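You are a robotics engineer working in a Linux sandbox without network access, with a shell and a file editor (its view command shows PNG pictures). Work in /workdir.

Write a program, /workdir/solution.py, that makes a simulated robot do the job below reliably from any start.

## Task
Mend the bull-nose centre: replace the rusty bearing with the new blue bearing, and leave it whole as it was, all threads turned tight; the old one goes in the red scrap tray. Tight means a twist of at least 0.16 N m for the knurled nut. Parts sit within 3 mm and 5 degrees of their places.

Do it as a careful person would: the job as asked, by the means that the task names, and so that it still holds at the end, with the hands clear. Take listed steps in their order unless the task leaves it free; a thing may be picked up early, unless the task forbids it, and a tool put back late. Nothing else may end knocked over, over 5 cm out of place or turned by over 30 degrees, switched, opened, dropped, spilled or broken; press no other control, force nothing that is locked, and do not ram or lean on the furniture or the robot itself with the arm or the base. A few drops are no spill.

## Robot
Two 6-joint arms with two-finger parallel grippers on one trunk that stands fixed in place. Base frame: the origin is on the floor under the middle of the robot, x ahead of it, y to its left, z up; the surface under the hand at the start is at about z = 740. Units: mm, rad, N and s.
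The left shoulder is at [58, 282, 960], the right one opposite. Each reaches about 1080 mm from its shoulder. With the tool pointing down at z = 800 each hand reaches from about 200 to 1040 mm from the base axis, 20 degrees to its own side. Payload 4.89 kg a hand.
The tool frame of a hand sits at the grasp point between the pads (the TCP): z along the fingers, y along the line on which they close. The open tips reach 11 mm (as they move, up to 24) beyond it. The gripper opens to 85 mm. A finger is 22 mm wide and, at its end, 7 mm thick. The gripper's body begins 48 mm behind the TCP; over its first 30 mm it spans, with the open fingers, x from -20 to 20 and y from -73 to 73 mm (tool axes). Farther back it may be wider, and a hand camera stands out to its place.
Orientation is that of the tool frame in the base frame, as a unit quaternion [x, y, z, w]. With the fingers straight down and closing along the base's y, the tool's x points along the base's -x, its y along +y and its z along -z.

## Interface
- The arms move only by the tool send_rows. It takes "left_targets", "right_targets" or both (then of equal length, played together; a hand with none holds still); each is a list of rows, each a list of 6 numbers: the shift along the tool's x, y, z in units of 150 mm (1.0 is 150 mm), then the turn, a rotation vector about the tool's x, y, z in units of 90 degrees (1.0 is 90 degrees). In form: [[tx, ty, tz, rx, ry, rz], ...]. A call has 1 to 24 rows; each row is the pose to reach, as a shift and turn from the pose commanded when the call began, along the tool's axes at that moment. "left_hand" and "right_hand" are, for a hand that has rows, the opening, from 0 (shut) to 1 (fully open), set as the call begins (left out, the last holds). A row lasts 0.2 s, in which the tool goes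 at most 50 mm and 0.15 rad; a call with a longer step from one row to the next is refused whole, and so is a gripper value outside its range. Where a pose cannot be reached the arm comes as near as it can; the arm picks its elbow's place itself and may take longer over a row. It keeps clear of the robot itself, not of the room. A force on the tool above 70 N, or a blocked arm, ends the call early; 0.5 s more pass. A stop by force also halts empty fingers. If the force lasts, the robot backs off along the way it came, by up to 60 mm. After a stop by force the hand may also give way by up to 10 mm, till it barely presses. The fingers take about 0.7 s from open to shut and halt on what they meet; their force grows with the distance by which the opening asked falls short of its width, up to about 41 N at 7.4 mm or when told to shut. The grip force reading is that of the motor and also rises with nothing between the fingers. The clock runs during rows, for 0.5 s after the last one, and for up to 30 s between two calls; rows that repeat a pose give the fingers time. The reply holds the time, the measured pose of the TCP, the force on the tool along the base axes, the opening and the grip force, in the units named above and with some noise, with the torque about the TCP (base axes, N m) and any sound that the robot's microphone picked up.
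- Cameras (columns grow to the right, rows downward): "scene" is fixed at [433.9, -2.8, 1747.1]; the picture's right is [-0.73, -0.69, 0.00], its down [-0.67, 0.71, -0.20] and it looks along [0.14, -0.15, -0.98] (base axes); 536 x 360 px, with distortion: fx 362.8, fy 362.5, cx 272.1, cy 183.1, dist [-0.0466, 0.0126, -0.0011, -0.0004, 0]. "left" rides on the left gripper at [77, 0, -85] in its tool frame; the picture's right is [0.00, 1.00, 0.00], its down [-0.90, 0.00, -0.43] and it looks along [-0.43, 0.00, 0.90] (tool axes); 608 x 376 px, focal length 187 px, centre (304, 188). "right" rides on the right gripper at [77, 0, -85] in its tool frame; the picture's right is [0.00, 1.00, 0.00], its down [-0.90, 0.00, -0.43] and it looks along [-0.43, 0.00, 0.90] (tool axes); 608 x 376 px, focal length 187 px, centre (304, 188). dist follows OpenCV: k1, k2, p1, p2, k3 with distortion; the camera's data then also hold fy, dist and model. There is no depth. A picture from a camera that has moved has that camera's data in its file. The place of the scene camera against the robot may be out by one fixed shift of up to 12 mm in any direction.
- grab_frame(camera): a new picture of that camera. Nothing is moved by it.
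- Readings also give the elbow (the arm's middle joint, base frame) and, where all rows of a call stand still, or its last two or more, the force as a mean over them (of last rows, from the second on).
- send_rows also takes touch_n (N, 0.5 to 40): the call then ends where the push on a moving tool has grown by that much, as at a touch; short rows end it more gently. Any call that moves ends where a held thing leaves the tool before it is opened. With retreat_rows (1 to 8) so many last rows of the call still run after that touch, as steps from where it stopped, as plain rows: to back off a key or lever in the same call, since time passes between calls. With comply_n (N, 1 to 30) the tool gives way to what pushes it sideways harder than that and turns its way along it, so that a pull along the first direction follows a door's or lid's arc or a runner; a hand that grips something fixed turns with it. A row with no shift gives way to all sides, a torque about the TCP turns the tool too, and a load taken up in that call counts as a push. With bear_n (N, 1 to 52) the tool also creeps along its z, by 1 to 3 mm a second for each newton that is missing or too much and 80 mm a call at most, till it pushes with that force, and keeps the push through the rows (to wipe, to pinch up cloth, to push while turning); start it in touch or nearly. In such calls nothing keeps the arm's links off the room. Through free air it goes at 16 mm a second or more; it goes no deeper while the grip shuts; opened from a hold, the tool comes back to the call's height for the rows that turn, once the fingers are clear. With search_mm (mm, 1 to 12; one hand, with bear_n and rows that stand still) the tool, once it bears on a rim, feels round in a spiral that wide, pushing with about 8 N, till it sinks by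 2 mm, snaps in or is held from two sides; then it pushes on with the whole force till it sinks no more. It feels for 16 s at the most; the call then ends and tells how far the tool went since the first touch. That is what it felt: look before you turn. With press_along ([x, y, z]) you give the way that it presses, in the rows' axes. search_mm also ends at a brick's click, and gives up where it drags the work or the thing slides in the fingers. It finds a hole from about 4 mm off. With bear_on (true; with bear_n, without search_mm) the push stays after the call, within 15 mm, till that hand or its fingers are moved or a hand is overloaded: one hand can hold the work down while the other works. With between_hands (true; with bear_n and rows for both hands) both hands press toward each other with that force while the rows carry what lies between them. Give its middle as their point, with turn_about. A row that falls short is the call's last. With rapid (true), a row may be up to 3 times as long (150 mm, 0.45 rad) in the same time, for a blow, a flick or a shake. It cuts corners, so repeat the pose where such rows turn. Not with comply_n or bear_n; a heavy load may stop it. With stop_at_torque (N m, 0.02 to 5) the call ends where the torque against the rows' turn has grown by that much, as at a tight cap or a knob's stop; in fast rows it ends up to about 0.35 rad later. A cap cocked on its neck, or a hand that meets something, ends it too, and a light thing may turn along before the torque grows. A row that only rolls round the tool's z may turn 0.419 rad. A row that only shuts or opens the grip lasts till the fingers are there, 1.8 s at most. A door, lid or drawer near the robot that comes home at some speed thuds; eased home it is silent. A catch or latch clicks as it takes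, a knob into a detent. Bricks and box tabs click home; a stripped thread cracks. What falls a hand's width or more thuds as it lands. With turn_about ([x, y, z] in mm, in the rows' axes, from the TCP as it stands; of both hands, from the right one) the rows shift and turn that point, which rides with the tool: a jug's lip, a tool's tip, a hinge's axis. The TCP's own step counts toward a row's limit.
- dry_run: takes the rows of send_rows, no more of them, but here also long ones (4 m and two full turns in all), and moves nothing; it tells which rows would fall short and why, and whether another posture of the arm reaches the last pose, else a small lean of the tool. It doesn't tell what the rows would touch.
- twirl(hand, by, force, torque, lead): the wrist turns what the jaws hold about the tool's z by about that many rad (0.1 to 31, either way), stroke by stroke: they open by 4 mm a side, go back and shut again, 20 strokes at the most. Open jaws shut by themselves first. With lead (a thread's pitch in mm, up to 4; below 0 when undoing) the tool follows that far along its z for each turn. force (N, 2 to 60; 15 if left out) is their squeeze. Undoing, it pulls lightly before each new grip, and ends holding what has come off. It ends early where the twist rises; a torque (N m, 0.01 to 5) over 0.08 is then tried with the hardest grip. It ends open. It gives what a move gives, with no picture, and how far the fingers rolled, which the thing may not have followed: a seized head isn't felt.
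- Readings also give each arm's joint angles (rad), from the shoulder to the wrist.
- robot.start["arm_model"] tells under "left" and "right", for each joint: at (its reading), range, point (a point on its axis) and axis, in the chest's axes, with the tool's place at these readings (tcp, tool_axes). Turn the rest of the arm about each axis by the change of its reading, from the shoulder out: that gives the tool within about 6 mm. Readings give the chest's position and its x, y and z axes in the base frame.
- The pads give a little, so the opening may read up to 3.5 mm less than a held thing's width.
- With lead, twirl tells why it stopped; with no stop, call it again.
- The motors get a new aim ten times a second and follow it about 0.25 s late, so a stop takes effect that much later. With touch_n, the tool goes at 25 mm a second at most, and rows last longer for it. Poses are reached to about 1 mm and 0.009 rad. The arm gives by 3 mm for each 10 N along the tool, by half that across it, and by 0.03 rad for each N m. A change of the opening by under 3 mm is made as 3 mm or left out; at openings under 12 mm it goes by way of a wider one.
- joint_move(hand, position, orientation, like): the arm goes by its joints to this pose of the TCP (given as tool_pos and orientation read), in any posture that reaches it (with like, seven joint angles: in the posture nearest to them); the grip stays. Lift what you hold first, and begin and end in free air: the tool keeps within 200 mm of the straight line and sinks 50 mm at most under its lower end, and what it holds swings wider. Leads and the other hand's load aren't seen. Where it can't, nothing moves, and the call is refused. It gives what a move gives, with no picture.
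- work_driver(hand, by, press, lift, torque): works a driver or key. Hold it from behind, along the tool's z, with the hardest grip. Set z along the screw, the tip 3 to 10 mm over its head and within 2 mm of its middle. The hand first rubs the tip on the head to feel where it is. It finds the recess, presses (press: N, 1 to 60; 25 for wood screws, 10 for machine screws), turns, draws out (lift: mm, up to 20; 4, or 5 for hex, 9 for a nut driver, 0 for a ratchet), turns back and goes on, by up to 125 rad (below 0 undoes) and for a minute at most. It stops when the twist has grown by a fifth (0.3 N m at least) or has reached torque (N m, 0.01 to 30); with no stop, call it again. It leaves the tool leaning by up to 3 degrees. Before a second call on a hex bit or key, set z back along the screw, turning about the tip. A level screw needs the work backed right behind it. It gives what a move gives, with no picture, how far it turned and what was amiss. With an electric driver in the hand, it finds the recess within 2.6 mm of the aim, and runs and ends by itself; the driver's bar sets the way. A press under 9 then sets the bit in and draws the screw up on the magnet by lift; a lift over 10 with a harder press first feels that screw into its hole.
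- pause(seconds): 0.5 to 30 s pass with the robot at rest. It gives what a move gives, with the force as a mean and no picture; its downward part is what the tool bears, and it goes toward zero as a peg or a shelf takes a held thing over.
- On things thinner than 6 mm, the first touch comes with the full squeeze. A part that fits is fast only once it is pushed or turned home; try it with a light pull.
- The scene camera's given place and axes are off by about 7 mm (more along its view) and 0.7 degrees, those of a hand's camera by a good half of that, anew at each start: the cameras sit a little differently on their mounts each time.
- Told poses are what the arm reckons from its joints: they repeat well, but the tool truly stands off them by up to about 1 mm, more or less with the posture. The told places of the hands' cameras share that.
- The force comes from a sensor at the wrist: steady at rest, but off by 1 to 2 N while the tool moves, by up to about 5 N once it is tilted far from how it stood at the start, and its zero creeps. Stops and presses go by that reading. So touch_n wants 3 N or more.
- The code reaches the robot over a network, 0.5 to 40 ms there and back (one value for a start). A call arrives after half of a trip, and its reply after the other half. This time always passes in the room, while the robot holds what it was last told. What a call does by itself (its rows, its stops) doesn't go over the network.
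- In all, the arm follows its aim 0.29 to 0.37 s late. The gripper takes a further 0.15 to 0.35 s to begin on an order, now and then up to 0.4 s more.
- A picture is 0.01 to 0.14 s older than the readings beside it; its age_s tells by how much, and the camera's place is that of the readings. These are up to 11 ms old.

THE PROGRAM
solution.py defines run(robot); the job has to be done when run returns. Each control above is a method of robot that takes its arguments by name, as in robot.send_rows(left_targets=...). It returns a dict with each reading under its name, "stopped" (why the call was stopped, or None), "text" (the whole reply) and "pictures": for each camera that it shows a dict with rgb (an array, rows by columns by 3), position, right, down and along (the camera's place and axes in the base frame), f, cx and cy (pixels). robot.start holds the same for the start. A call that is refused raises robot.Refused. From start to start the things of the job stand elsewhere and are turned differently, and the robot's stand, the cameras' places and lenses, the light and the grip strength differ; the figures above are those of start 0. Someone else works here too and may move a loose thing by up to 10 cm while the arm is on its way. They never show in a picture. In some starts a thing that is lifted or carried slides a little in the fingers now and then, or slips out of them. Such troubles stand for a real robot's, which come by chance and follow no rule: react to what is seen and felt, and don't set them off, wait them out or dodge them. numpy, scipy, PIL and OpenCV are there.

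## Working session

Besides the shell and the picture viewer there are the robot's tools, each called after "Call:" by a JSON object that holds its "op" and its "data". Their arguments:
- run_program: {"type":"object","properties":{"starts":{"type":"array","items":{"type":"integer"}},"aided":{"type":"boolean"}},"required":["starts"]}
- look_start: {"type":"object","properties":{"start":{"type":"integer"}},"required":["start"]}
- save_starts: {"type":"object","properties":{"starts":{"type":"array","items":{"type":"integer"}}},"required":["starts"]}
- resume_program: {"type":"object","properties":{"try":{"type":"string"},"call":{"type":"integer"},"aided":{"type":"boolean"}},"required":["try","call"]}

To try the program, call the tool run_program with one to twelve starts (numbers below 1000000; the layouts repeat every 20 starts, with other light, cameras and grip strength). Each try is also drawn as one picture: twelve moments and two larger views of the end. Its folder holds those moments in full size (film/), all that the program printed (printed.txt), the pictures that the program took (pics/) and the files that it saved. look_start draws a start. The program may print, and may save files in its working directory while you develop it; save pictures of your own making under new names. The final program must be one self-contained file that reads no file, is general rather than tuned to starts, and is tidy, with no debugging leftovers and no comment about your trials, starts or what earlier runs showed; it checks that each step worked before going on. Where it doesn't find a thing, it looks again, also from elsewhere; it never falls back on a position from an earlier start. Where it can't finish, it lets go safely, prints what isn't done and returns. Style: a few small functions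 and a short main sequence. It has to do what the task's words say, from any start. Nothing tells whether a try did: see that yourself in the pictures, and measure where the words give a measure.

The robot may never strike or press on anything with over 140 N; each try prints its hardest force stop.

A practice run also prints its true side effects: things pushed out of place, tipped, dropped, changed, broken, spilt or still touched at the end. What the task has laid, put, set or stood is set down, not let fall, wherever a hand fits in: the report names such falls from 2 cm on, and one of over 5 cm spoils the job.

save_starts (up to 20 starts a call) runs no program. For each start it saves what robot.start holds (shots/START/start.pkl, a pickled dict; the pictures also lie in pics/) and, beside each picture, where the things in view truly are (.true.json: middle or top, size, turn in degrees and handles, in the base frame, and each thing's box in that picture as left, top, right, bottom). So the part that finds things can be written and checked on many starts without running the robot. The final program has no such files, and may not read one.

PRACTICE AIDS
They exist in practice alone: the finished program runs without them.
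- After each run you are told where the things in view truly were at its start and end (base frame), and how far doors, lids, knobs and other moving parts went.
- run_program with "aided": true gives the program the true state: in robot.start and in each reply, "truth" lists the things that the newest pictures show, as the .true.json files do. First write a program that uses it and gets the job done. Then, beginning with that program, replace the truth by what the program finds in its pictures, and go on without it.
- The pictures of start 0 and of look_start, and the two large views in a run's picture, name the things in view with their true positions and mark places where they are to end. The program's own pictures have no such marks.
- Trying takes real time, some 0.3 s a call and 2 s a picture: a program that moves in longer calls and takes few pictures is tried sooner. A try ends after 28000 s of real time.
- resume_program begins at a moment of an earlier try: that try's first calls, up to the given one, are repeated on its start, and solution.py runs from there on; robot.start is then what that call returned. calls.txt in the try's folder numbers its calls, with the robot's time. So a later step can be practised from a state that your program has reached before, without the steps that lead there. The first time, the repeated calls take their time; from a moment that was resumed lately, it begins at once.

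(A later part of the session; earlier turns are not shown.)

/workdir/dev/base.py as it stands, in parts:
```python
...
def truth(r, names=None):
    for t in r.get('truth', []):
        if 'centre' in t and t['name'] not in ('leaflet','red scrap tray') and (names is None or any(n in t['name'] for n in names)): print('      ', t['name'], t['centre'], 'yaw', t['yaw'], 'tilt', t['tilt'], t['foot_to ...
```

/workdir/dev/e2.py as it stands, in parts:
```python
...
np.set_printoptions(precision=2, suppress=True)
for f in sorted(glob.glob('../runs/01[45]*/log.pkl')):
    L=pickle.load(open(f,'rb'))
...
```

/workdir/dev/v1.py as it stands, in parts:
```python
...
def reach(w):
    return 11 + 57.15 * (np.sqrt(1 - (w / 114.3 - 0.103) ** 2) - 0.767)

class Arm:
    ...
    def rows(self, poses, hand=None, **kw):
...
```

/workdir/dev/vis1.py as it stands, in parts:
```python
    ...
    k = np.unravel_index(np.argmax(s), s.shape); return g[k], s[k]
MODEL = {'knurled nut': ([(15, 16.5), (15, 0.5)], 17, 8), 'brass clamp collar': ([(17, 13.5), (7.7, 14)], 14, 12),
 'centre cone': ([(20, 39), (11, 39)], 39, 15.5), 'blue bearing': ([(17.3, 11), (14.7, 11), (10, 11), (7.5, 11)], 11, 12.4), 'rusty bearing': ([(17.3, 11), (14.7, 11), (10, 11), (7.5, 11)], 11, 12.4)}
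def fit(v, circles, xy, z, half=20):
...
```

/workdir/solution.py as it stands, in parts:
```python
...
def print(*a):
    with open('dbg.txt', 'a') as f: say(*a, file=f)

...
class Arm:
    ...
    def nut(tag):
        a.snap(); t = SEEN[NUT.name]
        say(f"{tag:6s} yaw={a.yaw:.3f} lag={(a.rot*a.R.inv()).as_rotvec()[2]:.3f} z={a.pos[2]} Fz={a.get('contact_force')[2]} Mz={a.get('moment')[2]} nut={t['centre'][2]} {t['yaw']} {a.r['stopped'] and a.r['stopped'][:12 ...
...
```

```bash
cd /workdir; tail -22 runs/016_start9/solution.py; tail -25 runs/016_start9/printed.txt | cut -c1-200; python -c "
import pickle, numpy as np
for s in range(20):
    r=pickle.load(open(f'shots/{s}/start.pkl','rb'))
    print(s, r['left_tool_pos'], r['left_orientation'], r['right_tool_pos'], r['right_orientation'], r['chest position'])
print(r['arm_model']['right'])
"
```

```text
        a.go([*a.pos[:2], a.P[2] + 1])
    inhand(a, part, 'seated')
    if a.pos[2] - seat > 1.5: raise Trouble('not seated')
    if part is not NUT:
        a.still(3, part.width + 14); a.up(HIGH)

def run(robot):
    a = Arm(robot, 'right')
    a.r = robot.pause(seconds=0.5); a.sync()
    def nut(tag):
        a.snap(); t = SEEN[NUT.name]
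        say(f"{tag:8s} yaw={a.yaw:.2f} pos={a.pos} dz={a.pos[2]-a.P[2]:.1f} F={a.get('contact_force')} Mz={a.get('moment')[2]} w={a.get('width')} nut={t['centre']} {t['yaw']} {t['tilt']} {a.r['stopped'] and a.r['stopped'][:90]}")
    nut('start')
    X, Y = 689.9, 50.5
    a.go([X, Y, 902], -2.2); a.still(3, 0); nut('grip')
    for k in range(2):
        for j in range(7):
            a.go(a.P + [0, 0, 0.75 * 1.5 / 6.283], a.yaw + 0.75, hold=2); nut('turn')
        z = a.P[2]
        a.go(a.P + [0, 0, 4], step=1, touch_n=4, hold=2); nut('pull')
        if not a.r['stopped']: break
        a.up(z); a.still(2, 44); a.go(a.P, -2.2); a.still(3, 0); nut('grip')
start    yaw=3.14 pos=[690.   50.5 902.4] dz=0.0 F=[ 1.2  0.2 -0.4] Mz=0.0 w=44.9 nut=[690.0, 50.0, 885.0] -90.0 0 None
grip     yaw=-2.20 pos=[690.   50.7 902.1] dz=0.1 F=[ 1.6 -0.6 -0.2] Mz=-0.02 w=29.6 nut=[690.0, 50.0, 884.0] -90.0 0 None
turn     yaw=-1.45 pos=[689.9  50.7 902.3] dz=0.1 F=[ 1.2 -0.6 -0.4] Mz=-0.02 w=29.6 nut=[690.0, 50.0, 885.0] -47.0 0 None
turn     yaw=-0.70 pos=[689.8  50.7 902.5] dz=0.1 F=[ 1.2 -0.7 -0.9] Mz=-0.02 w=29.6 nut=[690.0, 50.0, 885.0] -4.0 0 None
turn     yaw=0.05 pos=[689.7  50.6 902.7] dz=0.2 F=[ 1.  -0.1 -0.2] Mz=-0.02 w=29.6 nut=[690.0, 50.0, 885.0] 39.0 0 None
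turn     yaw=0.80 pos=[689.7  50.5 902.8] dz=0.1 F=[ 0.6  0.1 -0.4] Mz=-0.03 w=29.6 nut=[690.0, 50.0, 885.0] 82.0 0 None
turn     yaw=1.55 pos=[689.9  50.3 902.9] dz=0.0 F=[ 1.5 -0.8 -0.6] Mz=-0.01 w=29.6 nut=[690.0, 50.0, 885.0] 125.0 0 None
turn     yaw=2.30 pos=[690.   50.3 903.1] dz=0.0 F=[1.  0.3 0. ] Mz=-0.03 w=29.6 nut=[690.0, 50.0, 886.0] 168.0 0 None
turn     yaw=3.05 pos=[690.1  50.4 903.3] dz=0.0 F=[ 0.9 -0.1 -0.1] Mz=-0.02 w=29.6 nut=[690.0, 50.0, 886.0] -149.0 0 None
pull     yaw=3.05 pos=[690.1  50.4 903.3] dz=0.0 F=[ 0.7  0.2 -1.9] Mz=-0.02 w=29.6 nut=[690.0, 50.0, 886.0] -149.0 0 stopped in row 4 (right hand): the force on the tool changed by as much as was ask
grip     yaw=-2.20 pos=[689.9  50.3 903.2] dz=-0.1 F=[ 1.6 -0.9  0.4] Mz=0.02 w=29.2 nut=[690.0, 50.0, 886.0] -149.0 0 None
turn     yaw=-1.45 pos=[690.   50.3 903.4] dz=-0.0 F=[ 1.5  0.3 -0.1] Mz=-0.02 w=29.2 nut=[690.0, 50.0, 886.0] -106.0 0 None
turn     yaw=-0.70 pos=[689.7  50.4 903.6] dz=-0.0 F=[ 0.5  0.2 -0.3] Mz=-0.03 w=29.2 nut=[690.0, 50.0, 886.0] -63.0 0 None
turn     yaw=0.05 pos=[689.6  50.4 903.7] dz=-0.1 F=[ 0.8 -0.4  0.6] Mz=0.02 w=29.2 nut=[690.0, 50.0, 886.0] -20.0 0 None
turn     yaw=0.80 pos=[689.5  50.4 903.9] dz=-0.1 F=[1.4 0.3 0. ] Mz=0.0 w=29.2 nut=[690.0, 50.0, 886.0] 23.0 0 None
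turn     yaw=1.55 pos=[689.5  50.4 903.7] dz=-0.4 F=[ 1.4 -0.1 -0.6] Mz=0.02 w=29.2 nut=[690.0, 50.0, 886.0] 66.0 0 None
turn     yaw=2.30 pos=[689.7  50.5 904. ] dz=-0.3 F=[ 1.  -0.4 -0.7] Mz=0.0 w=29.2 nut=[690.0, 50.0, 887.0] 109.0 0 None
turn     yaw=3.05 pos=[689.7  50.6 904.5] dz=-0.0 F=[ 1.4  0.3 -0.1] Mz=0.0 w=29.2 nut=[690.0, 50.0, 887.0] 152.0 0 None
pull     yaw=3.05 pos=[689.8  50.6 908.3] dz=-0.2 F=[ 0.7 -0.4 -1.1] Mz=-0.01 w=29.2 nut=[690.0, 50.0, 891.0] 152.0 0 None
0 [549.3, 278.2, 1169.8] [-0.001, 1.0, 0.0, 0.0] [690.9, -321.2, 1063.0] [0.0, 1.0, 0.0, 0.0] [-0.1, -0.1, 960.0]
1 [600.4, 330.2, 1116.5] [-0.001, 1.0, 0.0, 0.0] [682.3, -276.7, 1064.3] [0.0, 1.0, 0.0, 0.0] [-0.1, 0.0, 960.0]
2 [605.7, 332.0, 1132.8] [0.0, 1.0, 0.0, 0.0] [504.4, -244.3, 1127.6] [0.0, 1.0, 0.0, 0.0] [0.1, 0.1, 960.0]
3 [571.4, 163.9, 1070.7] [0.0, 1.0, -0.001, 0.0] [611.9, -434.3, 1168.7] [0.0, 1.0, 0.0, 0.001] [-0.0, 0.1, 960.0]
4 [600.6, 298.8, 1080.8] [-0.001, 1.0, -0.001, 0.001] [601.3, -214.1, 1081.1] [0.0, 1.0, 0.0, 0.0] [0.2, 0.0, 960.2]
5 [574.7, 158.5, 1098.5] [0.0, 1.0, 0.001, 0.001] [585.0, -374.0, 1170.8] [0.0, 1.0, -0.001, 0.001] [0.1, 0.1, 959.9]
6 [616.3, 250.9, 1070.6] [-0.001, 1.0, 0.0, 0.0] [538.9, -263.1, 1130.8] [0.0, 1.0, 0.0, 0.0] [-0.0, 0.2, 960.1]
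7 [656.2, 289.7, 1074.8] [0.0, 1.0, 0.0, 0.0] [549.3, -337.2, 1164.8] [-0.001, 1.0, 0.0, -0.001] [0.0, -0.1, 959.9]
8 [568.7, 312.1, 1108.0] [0.0, 1.0, 0.0, 0.001] [514.3, -222.4, 1139.2] [0.0, 1.0, 0.0, 0.0] [0.1, -0.0, 960.1]
9 [588.7, 244.1, 1087.3] [0.0, 1.0, 0.0, 0.0] [626.2, -243.3, 1103.8] [-0.001, 1.0, 0.0, 0.0] [0.0, 0.1, 959.9]
10 [517.3, 215.8, 1148.8] [0.0, 1.0, 0.0, 0.0] [551.5, -275.2, 1139.6] [0.0, 1.0, 0.0, 0.0] [0.1, 0.0, 960.1]
11 [542.9, 139.5, 1076.7] [0.0, 1.0, 0.0, 0.0] [506.6, -239.9, 1078.8] [0.0, 1.0, 0.0, 0.0] [0.0, -0.2, 960.1]
12 [541.4, 145.1, 1069.1] [0.0, 1.0, 0.0, 0.0] [592.9, -370.7, 1148.7] [-0.001, 1.0, -0.001, 0.0] [-0.1, 0.1, 960.0]
13 [533.6, 171.4, 1105.5] [-0.001, 1.0, -0.001, 0.0] [594.9, -316.4, 1078.6] [0.0, 1.0, -0.001, 0.0] [0.1, -0.0, 960.1]
14 [523.8, 199.3, 1129.3] [0.0, 1.0, 0.0, -0.001] [523.2, -199.6, 1095.7] [-0.001, 1.0, 0.001, 0.0] [0.2, -0.0, 960.0]
15 [563.6, 220.6, 1131.3] [0.0, 1.0, 0.0, 0.001] [659.6, -338.2, 1087.1] [0.0, 1.0, 0.0, 0.0] [-0.1, -0.1, 960.0]
16 [533.6, 169.1, 1093.9] [0.0, 1.0, 0.0, -0.001] [449.2, -334.4, 1158.5] [0.0, 1.0, 0.0, 0.001] [0.2, 0.0, 960.1]
17 [572.5, 172.7, 1096.1] [0.0, 1.0, -0.001, 0.0] [601.0, -326.0, 1159.9] [0.0, 1.0, 0.0, 0.0] [-0.1, -0.0, 960.1]
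18 [541.8, 141.6, 1157.4] [0.001, 1.0, 0.0, -0.002] [630.5, -275.4, 1092.7] [0.0, 1.0, 0.0, 0.0] [-0.0, 0.2, 959.9]
19 [532.1, 176.1, 1146.8] [0.0, 1.0, 0.0, 0.0] [583.4, -332.4, 1075.4] [0.0, 1.0, 0.0, 0.0] [-0.0, 0.1, 959.9]
{'at': [-0.09023, 0.0637, 0.0, 1.67813, 1.74131, 1.57097, -0.08954], 'range': [[-2.96706, 2.96706], [-1.65806, 1.95477], [0.0, 0.0], [0.03491, 2.86234], [-1.15192, 4.76475], [-2.96706, 2.96706], [-3.05433, 3.05433]], 'point': [[60.0, -420.0, 0.0], [72.4, -282.6, 0.0], [72.4, -282.6, 0.0], [87.6, -415.5, 424.1], [472.3, -450.3, 357.4], [483.7, -323.8, 357.4], [583.3, -332.8, 257.4]], 'axis': [[0.0, 0.0, 1.0], [0.0902, 0.9959, 0.0], [0.0, 0.0, 0.0], [0.0902, 0.9959, 0.0], [-0.0902, -0.9959, 0.0], [-0.9959, 0.0902, 0.0005], [-0.0005, 0.0, -1.0]], 'slides': [False, False, False, False, False, False, False], 'tcp': [583.2, -332.8, 115.3], 'tool_axes': [[-1.0, 0.0007, 0.0005], [0.0007, 1.0, 0.0], [-0.0005, 0.0, -1.0]]}
```

```bash
cd /workdir/dev; cat > src.py <<'E'
"""Mend the bull-nose centre: the rusty bearing goes in the scrap tray and the blue one takes its place.

Lengths are in mm and angles in rad, in the base frame. The tool always points down, and its yaw is 0
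when the fingers close along y. Things are found with the hand cameras and checked by touch.
"""
from collections import namedtuple

import cv2
import numpy as np
from scipy import ndimage
from scipy.spatial.transform import Rotation

TABLE = 740.0
TRAVEL = 920.0    # TCP height at which a held part clears the shaft
SURVEY = 1090.0   # TCP height that clears everything on the bench
NEAR = 50.0       # TCP height over a part's top for a close look
STUD_TOP = 879.0
PITCH = 1.5       # of the nut's thread
THREAD = 8.0      # how much higher the nut sits when it is loose
STROKE = 5.2      # roll of the wrist in one grip
TIGHT = 0.25      # N m

# seat: height of the underside in the assembly; bite: how far above the underside the finger tips end;
# edges: (radius, height) of the circles seen from above; face: a radius on the top, which has the tint.
Part = namedtuple('Part', 'name width height seat bite edges face tint')
RACES = ((17.3, 11), (14.7, 11), (10, 11), (7.5, 11))
NUT = Part('nut', 30, 17, 870, 2.0, ((15, 16.5), (15, 0.5)), 8, 0.17 + 0.19j)
COLLAR = Part('collar', 34, 14, 855, 5.0, ((17, 13.5), (7.7, 14)), 12, 0.32 - 0.36j)
CONE = Part('cone', 58, 39, 820, 5.0, ((20, 39), (11, 39)), 15.5, 0.17 + 0.13j)
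RUSTY = Part('rusty bearing', 35, 11, 844, 1.2, RACES, 12.4, 0.40 + 0.01j)
BLUE = Part('blue bearing', 35, 11, 844, 1.2, RACES, 12.4, -0.08 + 0.50j)
TRAY = Part('scrap tray', 170, 25, None, None, None, None, 1.2 + 0.1j)


class Trouble(Exception):
    """The job can't go on."""


class Mishap(Trouble):
    """A step went wrong in a way that another try may mend."""


def distance(a, b):
    return np.linalg.norm(np.subtract(a, b), axis=-1)


def grid(xy, span, step, z):
    steps = np.arange(-span, span + step / 2, step)
    return np.stack(np.broadcast_arrays(xy[0] + steps[:, None], xy[1] + steps, z), axis=-1)


def circle(radius, z, count):
    angles = np.arange(count) * 2 * np.pi / count
    return np.c_[radius * np.cos(angles), radius * np.sin(angles), np.full(count, z)]


def down(yaw):
    return Rotation.from_euler('yz', [np.pi, yaw])


def tips(opening):
    """How far the finger tips reach beyond the TCP."""
    return 11 + 57.15 * (np.sqrt(1 - (opening / 114.3 - 0.103) ** 2) - 0.767)


def grip_height(part, floor):
    return floor + part.bite + tips(part.width)


class View:
    """A picture, read at points of the room.

    A tint is log(red / green) + 1j * log(blue / green), less that of the green bench top.
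    """

    def __init__(self, picture, shift):
        self.eye = picture['position'] + shift
        self.axes = np.transpose([picture['right'], picture['down'], picture['along']])
        self.focal, self.middle = picture['f'], picture['cx'] + 1j * picture['cy']
        red, green, blue = cv2.split(np.log(cv2.GaussianBlur(picture['rgb'].astype(float), (0, 0), 0.7) + 12))
        tint, light = red - green + 1j * (blue - green), (red + green + blue) / 3
        bench = tint[(tint.real < -0.08) & (tint.imag < 0.02) & (light > 3.7)]
        self.tint = tint - np.median(bench.real) - 1j * np.median(bench.imag)
        # Squared slopes give an edge's direction whichever side is brighter.
        edges = sum(((cv2.Sobel(layer, -1, 1, 0) + 1j * cv2.Sobel(layer, -1, 0, 1)) / 8) ** 2
                    for layer in (1.4 * tint.real, 1.4 * tint.imag, light))
        strength = np.sqrt(np.abs(edges)) + 1e-9
        self.edges = edges / strength / (strength + 0.1)

    def pixels(self, points):
        right, below, depth = np.moveaxis((points - self.eye) @ self.axes, -1, 0)
        return self.middle + self.focal * (right + 1j * below) / np.maximum(depth, 1e-3)

    def read(self, layer, points, outside=0.0):
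        at = self.pixels(points)
        return ndimage.map_coordinates(layer, [at.imag, at.real], order=1, cval=outside)

    def outline(self, part, feet):
        """How well the picture's edges follow the part's circles if it stands at each of these points."""
        rim = np.vstack([circle(radius, z, 36) for radius, z in part.edges])
        points = feet[:, None] + rim
        along = self.pixels(points + np.cross([0, 0, 0.05], rim)) - self.pixels(points)
        return -np.mean(self.read(self.edges, points) * np.exp(-2j * np.angle(along)), axis=1).real

    def find(self, part, around, span, floor=TABLE):
        """The middle of a thing within span of a place, or None."""
        if part is TRAY:
            return self.find_tray(around, span)
        feet = grid(around, span, 2.0, floor).reshape(-1, 3)
        for spot in circle(part.face, part.height, 6):
            feet = feet[distance_of_tints(self.read(self.tint, feet + spot), part.tint) < 1.0]
        tint = self.read(self.tint, feet[:, None] + circle(part.face, part.height, 12)).mean(axis=1)
        feet = feet[distance_of_tints(tint, part.tint) < 0.6]
        if not len(feet):
            return None
        for step in (0.5, 0.1):
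            feet = grid(feet[self.outline(part, feet).argmax()], 4 * step, step, floor).reshape(-1, 3)
        scores = self.outline(part, feet)
        return feet[scores.argmax(), :2] if scores.max() > 0.3 else None

    def find_tray(self, around, span):
        points = grid(around, span + TRAY.width / 2, 2.0, TABLE + TRAY.height / 2)
        blobs, count = ndimage.label(distance_of_tints(self.read(self.tint, points), TRAY.tint) < 0.7)
        blob = points[blobs == 1 + np.bincount(blobs.ravel(), minlength=2)[1:].argmax()]
        if len(blob) < 1500:
            return None
        return np.array(cv2.minAreaRect(blob[:, :2].astype(np.float32))[0])

    def bare_spots(self, around):
        """Places with plain bench top all round them."""
        points = grid(around, 400, 4.0, TABLE)
        bare = ndimage.median_filter(np.abs(self.read(self.tint, points, outside=1.0)), 3) < 0.14
        return points[4.0 * ndimage.distance_transform_edt(np.pad(bare, 1))[1:-1, 1:-1] > 68][:, :2]


def distance_of_tints(tint, wanted):
    return np.abs(np.log(tint / wanted + 1e-6))
E
cat > e3.py <<'E'
import pickle, glob, time
from src import *
np.set_printoptions(precision=2, suppress=True)
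N={NUT:'knurled nut',BLUE:'blue bearing',TRAY:'red scrap tray'}
for f in sorted(glob.glob('../runs/01[45]*/log.pkl')):
    L=pickle.load(open(f,'rb'))
    T={t['name']:t for e in L[:5] for t in e['truth']}
    print(f)
    for e in L[:4]:
        v=View(e['pic'],0); s=''
        t0=time.time()
        for p,n in N.items():
            c=np.array(T[n]['centre'][:2]); fl=870 if p is NUT else TABLE
            xy=v.find(p,(680,0),400,fl)
            if p is TRAY: s+=f" tray {None if xy is None else (xy-c).round()} {v.read(v.tint,np.array([[*c,750]]))[0]:.2f}"; continue
            g=grid(c,12,1.0,fl).reshape(-1,3); o=v.outline(p,g); b=g[o.argmax()]
            tint=v.read(v.tint,b+circle(p.face,p.height,12)).mean()
            s+=f" | {p.name[:4]} {None if xy is None else (xy-c).round()} {'' if xy is None else '%.2f'%v.outline(p,np.array([[*xy,fl]]))[0]} true {o.max():.2f} {tint:.2f}"
        print(e['pos'][:2].round(),s,'%.1fs'%(time.time()-t0))
E
python e3.py
```

```text
../runs/014_start1/log.pkl
[ 450. -350.]  | nut [1. 9.] 0.54 true 0.54 0.18+0.16j | blue [-3.  6.] 0.55 true 0.55 0.11+0.36j tray None 0.15+0.10j 1.9s
[450. 350.]  | nut None  true 0.13 0.16+0.16j | blue [37. 73.] 0.34 true 0.31 0.06+0.42j tray [3. 2.] 1.37+0.05j 1.8s
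[ 640. -200.]  | nut [-2.  8.] 0.46 true 0.46 0.17+0.18j | blue None  true 0.53 0.14+0.30j tray [-1.  4.] 0.92+0.11j 1.0s
[640. 199.]  | nut [102.  55.] 0.45 true 0.43 0.17+0.19j | blue [2. 2.] 0.60 true 0.59 0.04+0.48j tray [4. 1.] 1.34+0.05j 1.2s
../runs/014_start4/log.pkl
[ 450. -350.]  | nut None  true 0.09 0.16+0.13j | blue [122.  40.] 0.34 true 0.54 0.11+0.31j tray [-5. -1.] 1.14+0.07j 2.1s
[450. 350.]  | nut [  6. 186.] 0.31 true 0.10 0.16+0.19j | blue [401. 205.] 0.31 true 0.29 0.05+0.43j tray [  8. -13.] 1.35+0.04j 2.0s
[ 640. -200.]  | nut [-9. -6.] 0.46 true 0.46 0.15+0.17j | blue None  true 0.51 0.12+0.27j tray [-2. -1.] 1.11+0.09j 0.8s
[640. 200.]  | nut [ 74. -14.] 0.34 true 0.20 0.13+0.11j | blue [ 1. -4.] 0.50 true 0.49 0.04+0.47j tray [ 3. -9.] 1.35+0.05j 1.1s
../runs/015_start10/log.pkl
[ 450. -350.]  | nut [ 4. -3.] 0.37 true 0.37 0.14+0.16j | blue [-160.  -77.] 0.32 true 0.19 0.18+0.13j tray [ 6. -4.] 1.05+0.09j 1.7s
[450. 350.]  | nut [ 12. -12.] 0.44 true 0.44 0.15+0.18j | blue None  true 0.07 0.15+0.11j tray [ 10. -21.] 1.41+0.08j 1.8s
[ 640. -200.]  | nut [ 1. -2.] 0.43 true 0.43 0.16+0.18j | blue [-158.  -77.] 0.31 true 0.32 0.09+0.36j tray [ 2. -5.] 0.92+0.12j 0.9s
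[640. 199.]  | nut [ 4. -8.] 0.47 true 0.46 0.17+0.20j | blue [ 4. -6.] 0.50 true 0.50 0.01+0.43j tray [  4. -17.] 1.32+0.05j 1.1s
../runs/015_start2/log.pkl
[ 449. -350.]  | nut [-10.  -6.] 0.52 true 0.51 0.16+0.17j | blue [-11.  -6.] 0.55 true 0.55 0.10+0.37j tray [-4. -2.] 0.92+0.12j 2.4s
[450. 350.]  | nut [ 2. -1.] 0.53 true 0.53 0.16+0.18j | blue [ 2. -2.] 0.51 true 0.51 0.05+0.39j tray [ 7. -7.] 1.38+0.05j 1.7s
[ 640. -200.]  | nut [ 160. -217.] 0.51 true 0.44 0.18+0.18j | blue None  true 0.56 0.14+0.31j tray [-5. -4.] 0.90+0.12j 1.4s
[640. 200.]  | nut [ 3. -2.] 0.50 true 0.48 0.17+0.19j | blue [ 2. -4.] 0.66 true 0.65 0.10+0.37j tray [ 4. -8.] 1.36+0.05j 1.5s
../runs/015_start3/log.pkl
[ 450. -350.]  | nut [1. 4.] 0.54 true 0.54 0.17+0.17j | blue [-1.  1.] 0.59 true 0.59 0.11+0.34j tray [ 4. -1.] 0.90+0.11j 1.8s
[450. 350.]  | nut [-14.  13.] 0.42 true 0.35 0.12+0.13j | blue [-10.  11.] 0.35 true 0.35 0.03+0.42j tray [-9. 13.] 1.31+0.07j 1.9s
[ 640. -200.]  | nut [ 135. -136.] 0.51 true 0.44 0.16+0.17j | blue [265. 157.] 0.33 true 0.56 0.15+0.28j tray [-1. -6.] 1.14+0.09j 1.2s
[640. 200.]  | nut [-9. 15.] 0.42 true 0.42 0.15+0.18j | blue [-3.  9.] 0.56 true 0.56 0.01+0.48j tray [-3. 10.] 1.32+0.05j 1.3s
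../runs/015_start5/log.pkl
[ 449. -351.]  | nut [ 2. -2.] 0.54 true 0.54 0.14+0.17j | blue [ 0. -2.] 0.60 true 0.60 0.06+0.36j tray [ 1. -1.] 0.95+0.10j 2.2s
[450. 350.]  | nut [-3. -0.] 0.41 true 0.41 0.17+0.19j | blue [-1. -1.] 0.50 true 0.49 0.00+0.43j tray [ 1. -3.] 1.36+0.03j 2.2s
[ 640. -200.]  | nut [ 113. -223.] 0.49 true 0.47 0.17+0.18j | blue None  true 0.62 0.09+0.34j tray [-2. -4.] 1.16+0.07j 1.1s
[640. 199.]  | nut [-0. -2.] 0.51 true 0.50 0.18+0.20j | blue [-1. -2.] 0.65 true 0.65 -0.03+0.49j tray [-1. -6.] 1.38+0.05j 1.1s
../runs/015_start6/log.pkl
[ 450. -350.]  | nut [ 5. 15.] 0.47 true 0.41 0.16+0.06j | blue [-129.  -28.] 0.32 true 0.25 0.04+0.28j tray [-2. 11.] 0.79+0.11j 1.8s
[450. 350.]  | nut None  true 0.25 0.16+0.14j | blue None  true 0.08 0.15+0.11j tray [  6. -10.] 1.35+0.06j 1.6s
[ 640. -200.]  | nut [  90. -179.] 0.47 true 0.45 0.16+0.17j | blue [-0. 10.] 0.51 true 0.51 0.09+0.37j tray [-9.  7.] 0.98+0.11j 1.0s
[640. 200.]  | nut [-0. -0.] 0.39 true 0.39 0.16+0.17j | blue [ 7. -4.] 0.40 true 0.40 0.06+0.40j tray [ 5. -8.] 1.36+0.02j 1.2s
../runs/015_start7/log.pkl
[ 450. -350.]  | nut [-2. -2.] 0.48 true 0.48 0.13+0.16j | blue [-3. -2.] 0.32 true 0.31 0.10+0.34j tray [1. 1.] 0.90+0.11j 1.5s
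[450. 350.]  | nut [ 2. -4.] 0.46 true 0.46 0.17+0.19j | blue [ 2. -4.] 0.40 true 0.40 0.06+0.43j tray [ 3. -8.] 1.37+0.05j 1.6s
[ 640. -200.]  | nut [-2. -2.] 0.42 true 0.42 0.16+0.17j | blue None  true 0.51 0.15+0.27j tray [-0.  0.] 0.94+0.10j 1.2s
[640. 199.]  | nut [90. 44.] 0.51 true 0.48 0.17+0.20j | blue [ 0. -1.] 0.52 true 0.51 0.04+0.47j tray [ 0. -5.] 1.33+0.04j 1.2s
../runs/015_start8/log.pkl
[ 450. -350.]  | nut [ 2. -2.] 0.43 true 0.42 0.16+0.18j | blue [267. 200.] 0.31 true 0.52 0.14+0.30j tray [ 5. -1.] 1.03+0.09j 2.0s
[450. 350.]  | nut [-7.  0.] 0.44 true 0.44 0.15+0.18j | blue [-7. -1.] 0.48 true 0.48 0.05+0.46j tray [-3. -5.] 1.35+0.06j 1.6s
[ 640. -199.]  | nut [132. -67.] 0.45 true 0.44 0.18+0.18j | blue None  true 0.54 0.14+0.29j tray [ 1. -2.] 0.88+0.12j 1.3s
[640. 200.]  | nut [-6. -1.] 0.47 true 0.46 0.17+0.19j | blue [-7. -2.] 0.66 true 0.65 0.03+0.51j tray [-4. -6.] 1.29+0.05j 1.3s
../runs/015_start9/log.pkl
[ 450. -350.]  | nut [-4. -5.] 0.51 true 0.51 0.13+0.15j | blue [-3. -4.] 0.54 true 0.54 0.09+0.35j tray [ 1. -3.] 1.09+0.09j 1.4s
[450. 350.]  | nut [-11.   8.] 0.40 true 0.40 0.15+0.19j | blue [-11.  10.] 0.39 true 0.39 0.05+0.38j tray [-7.  8.] 1.35+0.04j 1.6s
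[ 640. -200.]  | nut [-2. -4.] 0.43 true 0.43 0.16+0.17j | blue None  true 0.53 0.15+0.28j tray [ 1. -4.] 1.00+0.10j 1.4s
[640. 200.]  | nut [-6.  5.] 0.49 true 0.48 0.15+0.18j | blue [-6.  8.] 0.61 true 0.60 0.00+0.46j tray [-4.  7.] 1.34+0.07j 1.5s
```

```bash
cd /workdir/dev; python - <<'E'
import re
s=open('src.py').read()
a=s.index('# seat: height'); b=s.index('class Trouble')
s=s[:a]+'''# face: (radius, height) of a circle on the thing that has its tint, give or take spread;
# edges: the circles that show from above; clarity: how well they have to match a picture.
Looks = namedtuple('Looks', 'tint spread face edges clarity')
# seat: height of the underside in the assembly; bite: how far above the underside the finger tips end.
Thing = namedtuple('Thing', 'name width height seat bite looks')
RACES = ((17.3, 11), (14.7, 11), (10, 11), (7.5, 11))
NUT = Thing('nut', 30, 17, 870, 2.0, Looks(0.17 + 0.19j, 0.09, (8, 17), ((15, 16.5), (15, 0.5)), 0.3))
COLLAR = Thing('collar', 34, 14, 855, 5.0, Looks(0.32 - 0.36j, 0.25, (12, 14), ((17, 13.5), (7.7, 14)), 0.4))
CONE = Thing('cone', 58, 39, 820, 5.0, Looks(0.17 + 0.13j, 0.09, (15.5, 39), ((20, 39), (11, 39)), 0.35))
RUSTY = Thing('rusty bearing', 35, 11, 844, 1.2, Looks(0.45 + 0j, 0.2, (12.4, 11), RACES, 0.4))
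BLUE = Thing('blue bearing', 35, 11, 844, 1.2, Looks(-0.18 + 0.56j, 0.45, (12.4, 11), RACES, 0.4))
CENTRE = Thing('centre', 64, 147, None, None, Looks(-0.18 + 0.56j, 0.4, (40, 10), ((15, 146.5), (15, 130.5)), 0.3))
TRAY = Thing('scrap tray', 150, 25, None, None, Looks(1.25 + 0.1j, 0.6, None, None, None))


'''+s[b:]
a=s.index('    def outline'); 
s=s[:a]+'''    def outline(self, edges, feet):
        """How well the picture's edges follow a thing's circles if it stands at each of these points."""
        rim = np.vstack([circle(radius, z, 36) for radius, z in edges])
        points = feet[:, None] + rim
        along = self.pixels(points + np.cross([0, 0, 0.05], rim)) - self.pixels(points)
        return -np.mean(self.read(self.edges, points) * np.exp(-2j * np.angle(along)), axis=1).real

    def find(self, thing, around, span, floor=TABLE):
        """The middle of a thing that stands within span of a place, or None."""
        tint, spread, face, edges, clarity = thing.looks
        coloured = 1.0 * (np.abs(self.tint - tint) < spread)
        if thing is TRAY:
            points = grid(around, span + TRAY.width / 2, 2.0, floor + TRAY.height / 2)
            blobs, _ = ndimage.label(self.read(coloured, points) > 0.5)
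            blob = points[blobs == 1 + np.bincount(blobs.ravel(), minlength=2)[1:].argmax()]
            return np.array(cv2.minAreaRect(np.float32(blob[:, :2]))[0]) if len(blob) > 1500 else None
        feet = grid(around, span, 2.0, floor).reshape(-1, 3)
        feet = feet[self.read(coloured, feet[:, None] + circle(*face, 8)).mean(axis=1) > 0.55]
        if not len(feet):
            return None
        for step in (0.5, 0.1):
            feet = grid(feet[self.outline(edges, feet).argmax()], 4 * step, step, floor).reshape(-1, 3)
        scores = self.outline(edges, feet)
        return feet[scores.argmax(), :2] if scores.max() > clarity else None

    def bare_spots(self, around):
        """Places with plain bench top all round them."""
        points = grid(around, 400, 4.0, TABLE)
        bare = ndimage.median_filter(np.abs(self.read(self.tint, points, outside=1.0)), 3) < 0.14
        return points[4.0 * ndimage.distance_transform_edt(np.pad(bare, 1))[1:-1, 1:-1] > 68][:, :2]
'''
open('src.py','w').write(s)
E
cat > e3.py <<'E'
import pickle, glob, time
from src import *
np.set_printoptions(precision=2, suppress=True)
N={CENTRE:'knurled nut',BLUE:'blue bearing',TRAY:'red scrap tray'}
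for f in sorted(glob.glob('../runs/01[45]*/log.pkl')):
    L=pickle.load(open(f,'rb'))
    T={t['name']:t for e in L[:5] for t in e['truth']}
    print(f)
    for e in L[:4]:
        v=View(e['pic'],0); s=''
        t0=time.time()
        for p,n in N.items():
            c=np.array(T[n]['centre'][:2]); fl=TABLE
            xy=v.find(p,(680,0),400,fl)
            if p is TRAY: s+=f" tray {None if xy is None else (xy-c).round()}"; continue
            g=grid(c,12,1.0,fl).reshape(-1,3); o=v.outline(p.looks.edges,g); b=g[o.argmax()]
            tint=v.read(v.tint,b+circle(*p.looks.face,8)); fr=(abs(tint-p.looks.tint)<p.looks.spread).mean()
            s+=f" | {p.name[:4]} {None if xy is None else (xy-c).round()} {'' if xy is None else '%.2f'%v.outline(p.looks.edges,np.array([[*xy,fl]]))[0]} true {o.max():.2f} {fr:.2f} {np.median(tint.real):.2f} {np.median(tint.imag):.2f}"
        print(e['pos'][:2].round(),s,'%.1fs'%(time.time()-t0))
E
python e3.py
```

```text
../runs/014_start1/log.pkl
[ 450. -350.]  | cent [1. 9.] 0.54 true 0.54 0.88 0.01 0.39 | blue [-3.  6.] 0.55 true 0.55 1.00 0.11 0.36 tray None 1.0s
[450. 350.]  | cent None  true 0.13 0.62 0.04 0.31 | blue None  true 0.31 1.00 0.05 0.43 tray [2. 2.] 0.8s
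[ 640. -200.]  | cent [-2.  8.] 0.46 true 0.46 0.88 0.06 0.36 | blue [-5.  5.] 0.54 true 0.53 0.88 0.14 0.31 tray [-0.  4.] 0.5s
[640. 199.]  | cent [-0.  3.] 0.43 true 0.43 0.50 0.04 0.36 | blue [2. 2.] 0.60 true 0.59 1.00 0.04 0.48 tray [4. 0.] 0.5s
../runs/014_start4/log.pkl
[ 450. -350.]  | cent None  true 0.09 0.50 -0.02 0.24 | blue [-9. -6.] 0.54 true 0.54 1.00 0.11 0.31 tray [-5. -2.] 1.8s
[450. 350.]  | cent None  true 0.10 0.00 0.13 0.12 | blue None  true 0.29 1.00 0.07 0.44 tray [  7. -12.] 1.0s
[ 640. -200.]  | cent [-9. -6.] 0.46 true 0.46 0.75 0.02 0.33 | blue [-4. -5.] 0.51 true 0.51 0.88 0.12 0.27 tray [-2. -1.] 0.4s
[640. 200.]  | cent None  true 0.20 1.00 -0.01 0.38 | blue [ 1. -4.] 0.50 true 0.49 1.00 0.04 0.48 tray [ 3. -9.] 0.4s
../runs/015_start10/log.pkl
[ 450. -350.]  | cent [ 4. -3.] 0.37 true 0.37 0.75 0.03 0.34 | blue None  true 0.19 0.00 0.18 0.13 tray [ 6. -4.] 0.7s
[450. 350.]  | cent [ 12. -12.] 0.44 true 0.44 0.75 -0.01 0.38 | blue None  true 0.07 0.00 0.14 0.11 tray [ 10. -21.] 0.6s
[ 640. -200.]  | cent [ 1. -2.] 0.43 true 0.43 0.88 0.06 0.33 | blue None  true 0.32 0.88 0.08 0.38 tray [ 2. -5.] 0.4s
[640. 199.]  | cent [ 4. -8.] 0.47 true 0.46 0.75 0.00 0.41 | blue [ 4. -6.] 0.50 true 0.50 1.00 -0.02 0.45 tray [  4. -17.] 0.4s
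../runs/015_start2/log.pkl
[ 449. -350.]  | cent [-10.  -6.] 0.52 true 0.51 0.88 0.02 0.37 | blue [-11.  -6.] 0.55 true 0.55 1.00 0.10 0.36 tray [-4. -2.] 0.4s
[450. 350.]  | cent [ 2. -1.] 0.53 true 0.53 0.88 -0.04 0.44 | blue [ 2. -2.] 0.51 true 0.51 1.00 0.04 0.40 tray [ 8. -8.] 0.4s
[ 640. -200.]  | cent [-7. -3.] 0.44 true 0.44 0.62 0.09 0.31 | blue [-9. -4.] 0.57 true 0.56 1.00 0.13 0.32 tray [-4. -4.] 0.4s
[640. 200.]  | cent [ 3. -2.] 0.50 true 0.48 0.75 0.01 0.43 | blue [ 2. -4.] 0.66 true 0.65 1.00 0.10 0.38 tray [ 4. -7.] 0.4s
../runs/015_start3/log.pkl
[ 450. -350.]  | cent [1. 4.] 0.54 true 0.54 0.88 -0.00 0.38 | blue [-1.  1.] 0.59 true 0.59 1.00 0.11 0.35 tray [ 4. -1.] 0.5s
[450. 350.]  | cent [-14.  13.] 0.42 true 0.35 0.88 -0.04 0.43 | blue None  true 0.35 1.00 0.02 0.42 tray [-9. 13.] 0.4s
[ 640. -200.]  | cent [0. 2.] 0.45 true 0.44 0.75 0.06 0.33 | blue [-1. -0.] 0.56 true 0.56 0.75 0.16 0.29 tray [-1. -6.] 0.4s
[640. 200.]  | cent [-9. 15.] 0.42 true 0.42 0.75 -0.02 0.43 | blue [-3.  9.] 0.56 true 0.56 1.00 0.01 0.48 tray [-3. 10.] 0.4s
../runs/015_start5/log.pkl
[ 449. -351.]  | cent [ 2. -2.] 0.54 true 0.54 0.88 -0.00 0.38 | blue [ 0. -2.] 0.60 true 0.60 1.00 0.05 0.34 tray [ 1. -2.] 0.7s
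[450. 350.]  | cent [-3. -0.] 0.41 true 0.41 0.75 0.05 0.36 | blue [-1. -1.] 0.50 true 0.49 1.00 -0.02 0.45 tray [ 2. -3.] 0.6s
[ 640. -200.]  | cent [ 1. -1.] 0.47 true 0.47 0.88 0.04 0.32 | blue [-1. -1.] 0.62 true 0.62 1.00 0.10 0.32 tray [-2. -4.] 0.4s
[640. 199.]  | cent [-0. -2.] 0.51 true 0.50 0.75 0.00 0.42 | blue [-1. -2.] 0.65 true 0.65 1.00 -0.04 0.51 tray [-1. -6.] 0.4s
../runs/015_start6/log.pkl
[ 450. -350.]  | cent [ 5. 15.] 0.47 true 0.41 0.75 -0.03 0.40 | blue None  true 0.25 0.75 0.03 0.30 tray [-2. 11.] 0.7s
[450. 350.]  | cent None  true 0.25 0.62 0.03 0.27 | blue None  true 0.08 0.00 0.15 0.10 tray [  6. -10.] 0.6s
[ 640. -200.]  | cent [-0. 11.] 0.45 true 0.45 0.88 0.03 0.33 | blue [-0. 10.] 0.51 true 0.51 1.00 0.09 0.37 tray [-8.  7.] 0.4s
[640. 200.]  | cent [-0. -0.] 0.39 true 0.39 0.88 -0.00 0.38 | blue [ 7. -4.] 0.40 true 0.40 1.00 0.05 0.41 tray [ 5. -8.] 0.5s
../runs/015_start7/log.pkl
[ 450. -350.]  | cent [-2. -2.] 0.48 true 0.48 0.88 -0.00 0.36 | blue None  true 0.31 0.88 0.10 0.37 tray [2. 0.] 0.5s
[450. 350.]  | cent [ 2. -4.] 0.46 true 0.46 0.62 0.05 0.35 | blue None  true 0.40 1.00 0.07 0.43 tray [ 2. -8.] 0.4s
[ 640. -200.]  | cent [-2. -2.] 0.42 true 0.42 0.50 0.05 0.29 | blue [-2. -0.] 0.52 true 0.51 0.75 0.15 0.28 tray [ 0. -1.] 0.4s
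[640. 199.]  | cent [-0. -1.] 0.48 true 0.48 0.62 0.05 0.32 | blue [ 0. -1.] 0.52 true 0.51 1.00 0.04 0.49 tray [-1. -5.] 0.5s
../runs/015_start8/log.pkl
[ 450. -350.]  | cent [ 2. -2.] 0.43 true 0.42 0.88 0.02 0.36 | blue [ 2. -2.] 0.52 true 0.52 1.00 0.14 0.30 tray [ 5. -2.] 0.4s
[450. 350.]  | cent [-7.  0.] 0.44 true 0.44 0.88 -0.03 0.43 | blue [-7. -1.] 0.48 true 0.48 1.00 0.04 0.47 tray [-3. -5.] 0.5s
[ 640. -199.]  | cent [-0.  1.] 0.44 true 0.44 0.62 0.08 0.32 | blue [-1.  1.] 0.54 true 0.54 0.88 0.15 0.29 tray [ 1. -3.] 0.4s
[640. 200.]  | cent [-6. -1.] 0.47 true 0.46 0.75 0.02 0.42 | blue [-7. -2.] 0.66 true 0.65 1.00 0.04 0.51 tray [-4. -6.] 0.4s
../runs/015_start9/log.pkl
[ 450. -350.]  | cent [-4. -5.] 0.51 true 0.51 0.88 0.01 0.37 | blue [-3. -4.] 0.54 true 0.54 1.00 0.09 0.36 tray [ 0. -2.] 0.4s
[450. 350.]  | cent [-11.   8.] 0.40 true 0.40 0.88 -0.02 0.37 | blue None  true 0.39 1.00 0.03 0.41 tray [-7.  8.] 0.4s
[ 640. -200.]  | cent [-2. -4.] 0.43 true 0.43 0.62 0.05 0.31 | blue [-1. -3.] 0.53 true 0.53 1.00 0.15 0.28 tray [ 1. -4.] 0.4s
[640. 200.]  | cent [-6.  5.] 0.49 true 0.48 0.62 0.01 0.33 | blue [-6.  8.] 0.61 true 0.60 1.00 0.00 0.46 tray [-5.  7.] 0.4s
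```

```bash
cd /workdir/dev; sed -i 's/Looks(-0.18 + 0.56j, 0.4, (40, 10)/Looks(-0.08 + 0.47j, 0.33, (40, 10)/' src.py; cat >> src.py <<'E'


class Arm:
    """One arm, with the pose last commanded and the part in its hand."""

    def __init__(self, robot, side):
        self.robot, self.side, self.sign = robot, side, 1 if side == 'left' else -1
        self.pivot = np.append(robot.start['arm_model'][side]['point'][0][:2], 680.0)
        self.camera_shift = np.zeros(3)   # in the tool's axes
        self.load = None
        self.load_foot = None             # the middle of the load's underside, in the tool's axes
        self.adopt(robot.start)

    def reading(self, name):
        return np.array(self.reply[f'{self.side}_{name}'], float)

    @property
    def position(self):
        return self.reading('tool_pos')

    def adopt(self, reply):
        """Take the measured pose as the commanded one."""
        self.reply = reply
        self.aim, self.turn = self.position, Rotation.from_quat(self.reading('orientation'))
        joints = self.reading('joint angles')
        rough = self.sign * (joints[6] - joints[0])
        self.yaw = rough + (self.turn * down(rough).inv()).as_rotvec()[2]

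    def reaches(self, xy, z=TRAVEL):
        return np.hypot(distance(xy, self.pivot[:2]), z - self.pivot[2]) < 926

    def send(self, poses, opening=None, **options):
        """Play (position, yaw) rows. True if they ended at a touch."""
        start, back = self.aim, self.turn.inv()
        options[self.side + '_targets'] = [
            [*back.apply(position - start) / 150, *(back * down(yaw)).as_rotvec() / (np.pi / 2)]
            for position, yaw in poses]
        if opening is not None:
            options[self.side + '_hand'] = opening / 85
        self.reply = self.robot.send_rows(**options)
        self.aim, self.yaw = poses[-1]
        self.turn = down(self.yaw)
        stopped = self.reply['stopped']
        touched = bool(stopped) and "row's line" in stopped
        if touched:
            self.aim = np.append(self.aim[:2], self.position[2])
        elif stopped or 'bear_n' in options:
            self.adopt(self.reply)
        if self.load and abs(self.reading('width') - self.load.width) > 3:
            lost, self.load = self.load, None
            raise Mishap(f'the {lost.name} is not in the hand')
        if (stopped and not touched) or any('out of reach' in key for key in self.reply):
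            raise Mishap(f'the {self.side} arm fell short: {stopped or "out of reach"}')
        return touched

    def go(self, xy=None, z=None, yaw=None, step=40.0, **options):
        """Move in a straight line; what is left out stays as it is. True if it ended at a touch."""
        goal = np.append(self.aim[:2] if xy is None else xy, self.aim[2] if z is None else z)
        yaw = self.yaw if yaw is None else yaw
        count = int(max(distance(goal, self.aim) / step, abs(yaw - self.yaw) / 0.13)) + 1
        poses = list(zip(np.linspace(self.aim, goal, count + 1), np.linspace(self.yaw, yaw, count + 1)))[1:]
        poses.append(poses[-1])
        return any(self.send(poses[first:first + 23], **options) for first in range(0, len(poses), 23))

    def feel(self, z, force=4.0):
        """Creep up or down to a height. True if something was in the way."""
        return self.go(z=z, step=1.5, touch_n=force)

    def stay(self, **options):
        self.send([(self.aim, self.yaw)] * 3, **options)

    def grip(self, part, foot):
        """Shut on a part whose underside is at foot; the jaws centre it along their own line."""
        self.load = part
        self.stay(opening=0)
        self.load_foot = self.turn.inv().apply(foot - self.position) * [1, 0, 1]

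    def release(self):
        part, self.load = self.load, None
        self.stay(opening=part.width + 14)

    def rest(self):
        self.go(z=max(self.aim[2], TRAVEL + 10))
        self.go((430, 400 * self.sign), 1130, 0)

    def look(self):
        picture = self.robot.grab_frame(camera=self.side)['pictures'][self.side]
        return View(picture, self.turn.apply(self.camera_shift))


class Job:
    """The steps of the repair, with the places where things were last seen."""

    def __init__(self, robot):
        self.robot = robot
        self.arms = [Arm(robot, 'right'), Arm(robot, 'left')]
        self.fitter = self.arms[0]   # the arm that works on the shaft
        self.places = {}
        self.nut_top = None

    @property
    def axis(self):
        return self.places[CENTRE]

    def use(self, arm):
        """Get the other arm out of this one's way."""
        for other in self.arms:
            if other is not arm and other.aim[2] < 1120:
                other.rest()
        return arm

    def arm_for(self, thing):
        """The fitter if it reaches a thing, else the other arm."""
        for arm in (self.fitter, *self.arms):
            if arm.reaches(self.places[thing]):
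                return self.use(arm)
        raise Trouble(f'the {thing.name} is out of reach')

    def search(self, arm, *things):
        """Look down from one place after another until two views agree on where each thing is."""
        sightings = {thing: [] for thing in things}
        arm.go(z=max(arm.aim[2], TRAVEL), opening=85)
        for x, y in ((640, 200), (640, -80), (740, 90), (520, 60), (480, -160), (720, 280), (520, 330), (720, -20)):
            arm.go((x, y * arm.sign), SURVEY, 0)
            view = arm.look()
            for thing in list(sightings):
                xy = view.find(thing, (680, 0), 420)
                if xy is not None and any(distance(xy, other) < 20 for other in sightings[thing]):
                    self.places[thing] = xy
                    del sightings[thing]
                elif xy is not None:
                    sightings[thing].append(xy)
            if not sightings:
                return
        raise Trouble('cannot find the ' + ' or the '.join(thing.name for thing in sightings))

    def survey(self):
        """Find the work, and choose the arm that reaches most of it."""
        self.arms[1].rest()
        self.search(self.fitter, CENTRE, BLUE, TRAY)
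        self.fitter = self.use(max(self.arms, key=lambda arm: [
            arm.reaches(self.axis, TRAVEL + 60), arm.reaches(self.places[BLUE], TRAVEL + 40),
            arm.reaches(self.places[TRAY], TRAVEL + 40)]))

    def see_nut(self, xy, yaw):
        """A close look at the nut on the shaft."""
        for height in (NEAR, 2 * NEAR):
            self.fitter.go(xy, NUT.seat + NUT.height + height, yaw, opening=NUT.width + 16)
            seen = self.fitter.look().find(NUT, xy, 24, NUT.seat)
            if seen is not None:
                return seen
        raise Trouble('cannot see the nut on the centre')

    def gauge(self):
        """Find the shaft's axis by gripping the nut crosswise, and true the camera on it."""
        arm = self.fitter
        arm.go(self.axis, TRAVEL + 20, 0)
        axis = (self.see_nut(self.axis, -np.pi / 2) + self.see_nut(self.axis, np.pi / 2)) / 2
        for index, yaw in enumerate((np.pi / 2, 0)):
            arm.go(axis, yaw=yaw)
            if arm.go(z=grip_height(NUT, NUT.seat), step=4, touch_n=8):
                raise Trouble('the fingers do not fit round the nut')
            arm.grip(NUT, np.append(axis, NUT.seat))
            axis[index] = arm.position[index]
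            arm.release()
        arm.camera_shift = down(0).inv().apply(np.append(axis - self.see_nut(axis, 0), 0))
        self.places.update({thing: axis for thing in (CENTRE, NUT, COLLAR, CONE, RUSTY)})

    def stack_top(self, part):
        """Feel, with a finger each side of the shaft, how high the stack is, down to just under this part's top."""
        arm = self.use(self.fitter)
        arm.go(z=max(arm.aim[2], TRAVEL + 25))
        arm.go(self.axis, TRAVEL + 25, 0, opening=20)
        arm.feel(part.seat + part.height - 6 + tips(20))
        top = arm.position[2] - tips(20)
        arm.go(z=arm.aim[2] + 8)
        return top

    def turn_nut(self, by, **options):
        """One stroke with the nut in the hand, then a light pull. True if the thread holds the nut."""
        arm = self.fitter
        arm.go(z=arm.aim[2] + PITCH * by / (2 * np.pi), yaw=arm.yaw + by, **options)
        level = arm.aim[2]
        held = arm.feel(level + 5)
        if held:
            arm.go(z=level)
        return held

    def stroke_end(self, by):
        """The yaw from which the wrist has room for such a stroke."""
        return -self.fitter.sign * self.fitter.reading('joint angles')[0] - by / 2

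    def take_off(self, part, top):
        """Lift a part off the shaft; the nut is unscrewed first."""
        arm = self.fitter
        arm.stay(opening=part.width + 16)
        arm.go(z=grip_height(part, top - part.height), step=15)
        for _ in range(12):
            arm.go(yaw=self.stroke_end(STROKE) if part is NUT else 0)
            arm.grip(part, np.append(self.axis, arm.position[2] - grip_height(part, 0)))
            if part is not NUT or not self.turn_nut(STROKE):
                arm.go(z=max(TRAVEL, arm.aim[2]), step=8)
                return
            arm.release()
        raise Trouble('the nut does not come off')

    def grip_yaw(self, part):
        """The least turn of the hand that keeps it clear of the part's neighbours."""
        def clearance(yaw):
            gaps = [15.0]
            for thing, xy in self.places.items():
                if thing is not part and (thing is CENTRE or distance(xy, self.axis) > 1):
                    at = down(yaw).inv().apply(np.append(xy - self.places[part], 0))[:2]
                    for middle, half in HAND_BOXES if thing is CENTRE else [((0, 0), (14, part.width / 2 + 30))]:
                        gap = np.linalg.norm(np.maximum(np.abs(at - middle) - half, 0)) - thing.width / 2
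                        gaps.append(gap if thing is CENTRE else max(gap / 2 + 10, 0))
            return min(gaps) - abs(yaw)
        return max(np.radians(np.arange(-130, 131, 10)), key=clearance)

    def hover(self, thing):
        """Bring an arm over a thing on the bench, following it if it has been moved."""
        for _ in range(5):
            arm = self.arm_for(thing)
            arm.go(self.places[thing], TRAVEL, 0)
            seen = arm.look().find(thing, self.places[thing], 130)
            if seen is None:
                if arm.load:
                    self.park(arm)
                self.search(arm, thing)
                continue
            moved, self.places[thing] = distance(seen, self.places[thing]), seen
            if moved < 20:
                return arm
        raise Mishap(f'cannot get over the {thing.name}')

    def pick_up(self, part):
        """Lift a part off the bench; returns the arm that has it."""
        arm = self.hover(part)
        arm.go(self.places[part], yaw=self.grip_yaw(part), opening=part.width + 20)
        arm.go(z=TABLE + part.height + NEAR)
        seen = arm.look().find(part, self.places[part], 12)
        if seen is None:
            raise Mishap(f'the {part.name} is no longer there')
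        arm.go(seen)
        if arm.go(z=grip_height(part, TABLE), step=4, touch_n=6):
            raise Mishap(f'the fingers do not fit round the {part.name}')
        arm.grip(part, np.append(seen, TABLE))
        arm.go(z=TRAVEL, step=25)
        return arm

    def fetch(self, part):
        """Take a part from the shaft or the bench; returns the arm that has it."""
        if distance(self.places[part], self.axis) < 40:
            top = self.stack_top(part)
            if top > part.seat + part.height - 2:
                self.take_off(part, top)
                return self.fitter
            self.fitter.go(z=TRAVEL + 25)
        return self.pick_up(part)

    def set_down(self, arm, xy):
        """Stand the load at a place, and see that it is there."""
        part = arm.load
        arm.go(xy, TRAVEL, 0)
        arm.go(z=grip_height(part, TABLE) + 20)
        arm.feel(grip_height(part, TABLE) - 5, 3.5)
        arm.release()
        self.places[part] = np.array(xy)
        arm.go(z=TABLE + part.height + NEAR)
        seen = arm.look().find(part, xy, 12)
        arm.go(z=TRAVEL)
        if seen is None:
            raise Mishap(f'the {part.name} does not stand where it was put')

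    def park(self, arm):
        """Put the load on bare bench that both arms reach."""
        for _ in range(4):
            spots = arm.look().bare_spots(self.axis)
            good = (distance(spots, self.axis) > 135) & (spots[:, 0] < self.axis[0])
            for other in self.arms:
                good &= other.reaches(spots, TRAVEL + 60)
            if good.any():
                return self.set_down(arm, min(spots[good], key=lambda spot: distance(spot, self.axis)))
            arm.go(arm.aim[:2] + (np.array([480, 0]) - arm.aim[:2]) / 2, TRAVEL + 20, 0)
        raise Trouble(f'no room for the {arm.load.name}')

    def scrap(self, arm):
        """Put the load in the middle of the tray."""
        self.set_down(arm, self.places[TRAY])

    def fit(self, arm):
        """Lower the load over the shaft, and feel that it sits at its height."""
        part = arm.load
        arm.go(self.axis, TRAVEL, 0)
        self.places[part] = self.axis
        hold = down(0).apply(arm.load_foot)
        seat = part.seat + (THREAD if part is NUT else 0) - hold[2]
        arm.go(self.axis - hold[:2], TRAVEL - 3)
        arm.go(2 * arm.aim[:2] - arm.position[:2])
        for _ in range(5):
            arm.feel(seat - 4, 5.0)
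            if arm.position[2] < seat + 1.5:
                break
            arm.go(arm.position[:2], arm.aim[2] + 1)
        if arm.position[2] > seat + 13:
            raise Mishap(f'the {part.name} does not go over the shaft')
        if part is NUT:
            self.screw_down()
        else:
            arm.release()
        if abs(self.stack_top(part) - part.seat - part.height) > 1.5:
            raise Mishap(f'the {part.name} is not down on its seat')
        arm.go(z=TRAVEL)

    def screw_down(self):
        """Start the nut on its thread and turn it tight."""
        arm = self.fitter
        arm.stay(bear_n=6)
        if not self.turn_nut(-2.4):
            raise Mishap('the nut does not take its thread')
        arm.release()
        arm.go(self.axis, grip_height(NUT, NUT.seat + THREAD - 1))
        for _ in range(5):
            arm.adopt(self.robot.twirl(hand=arm.side, by=25.0, force=30, lead=PITCH, torque=TIGHT))
            if 'torque asked for' in (arm.reply['stopped'] or ''):
                return
        raise Mishap('the nut does not come tight')
E
```

```text
(no output)
```

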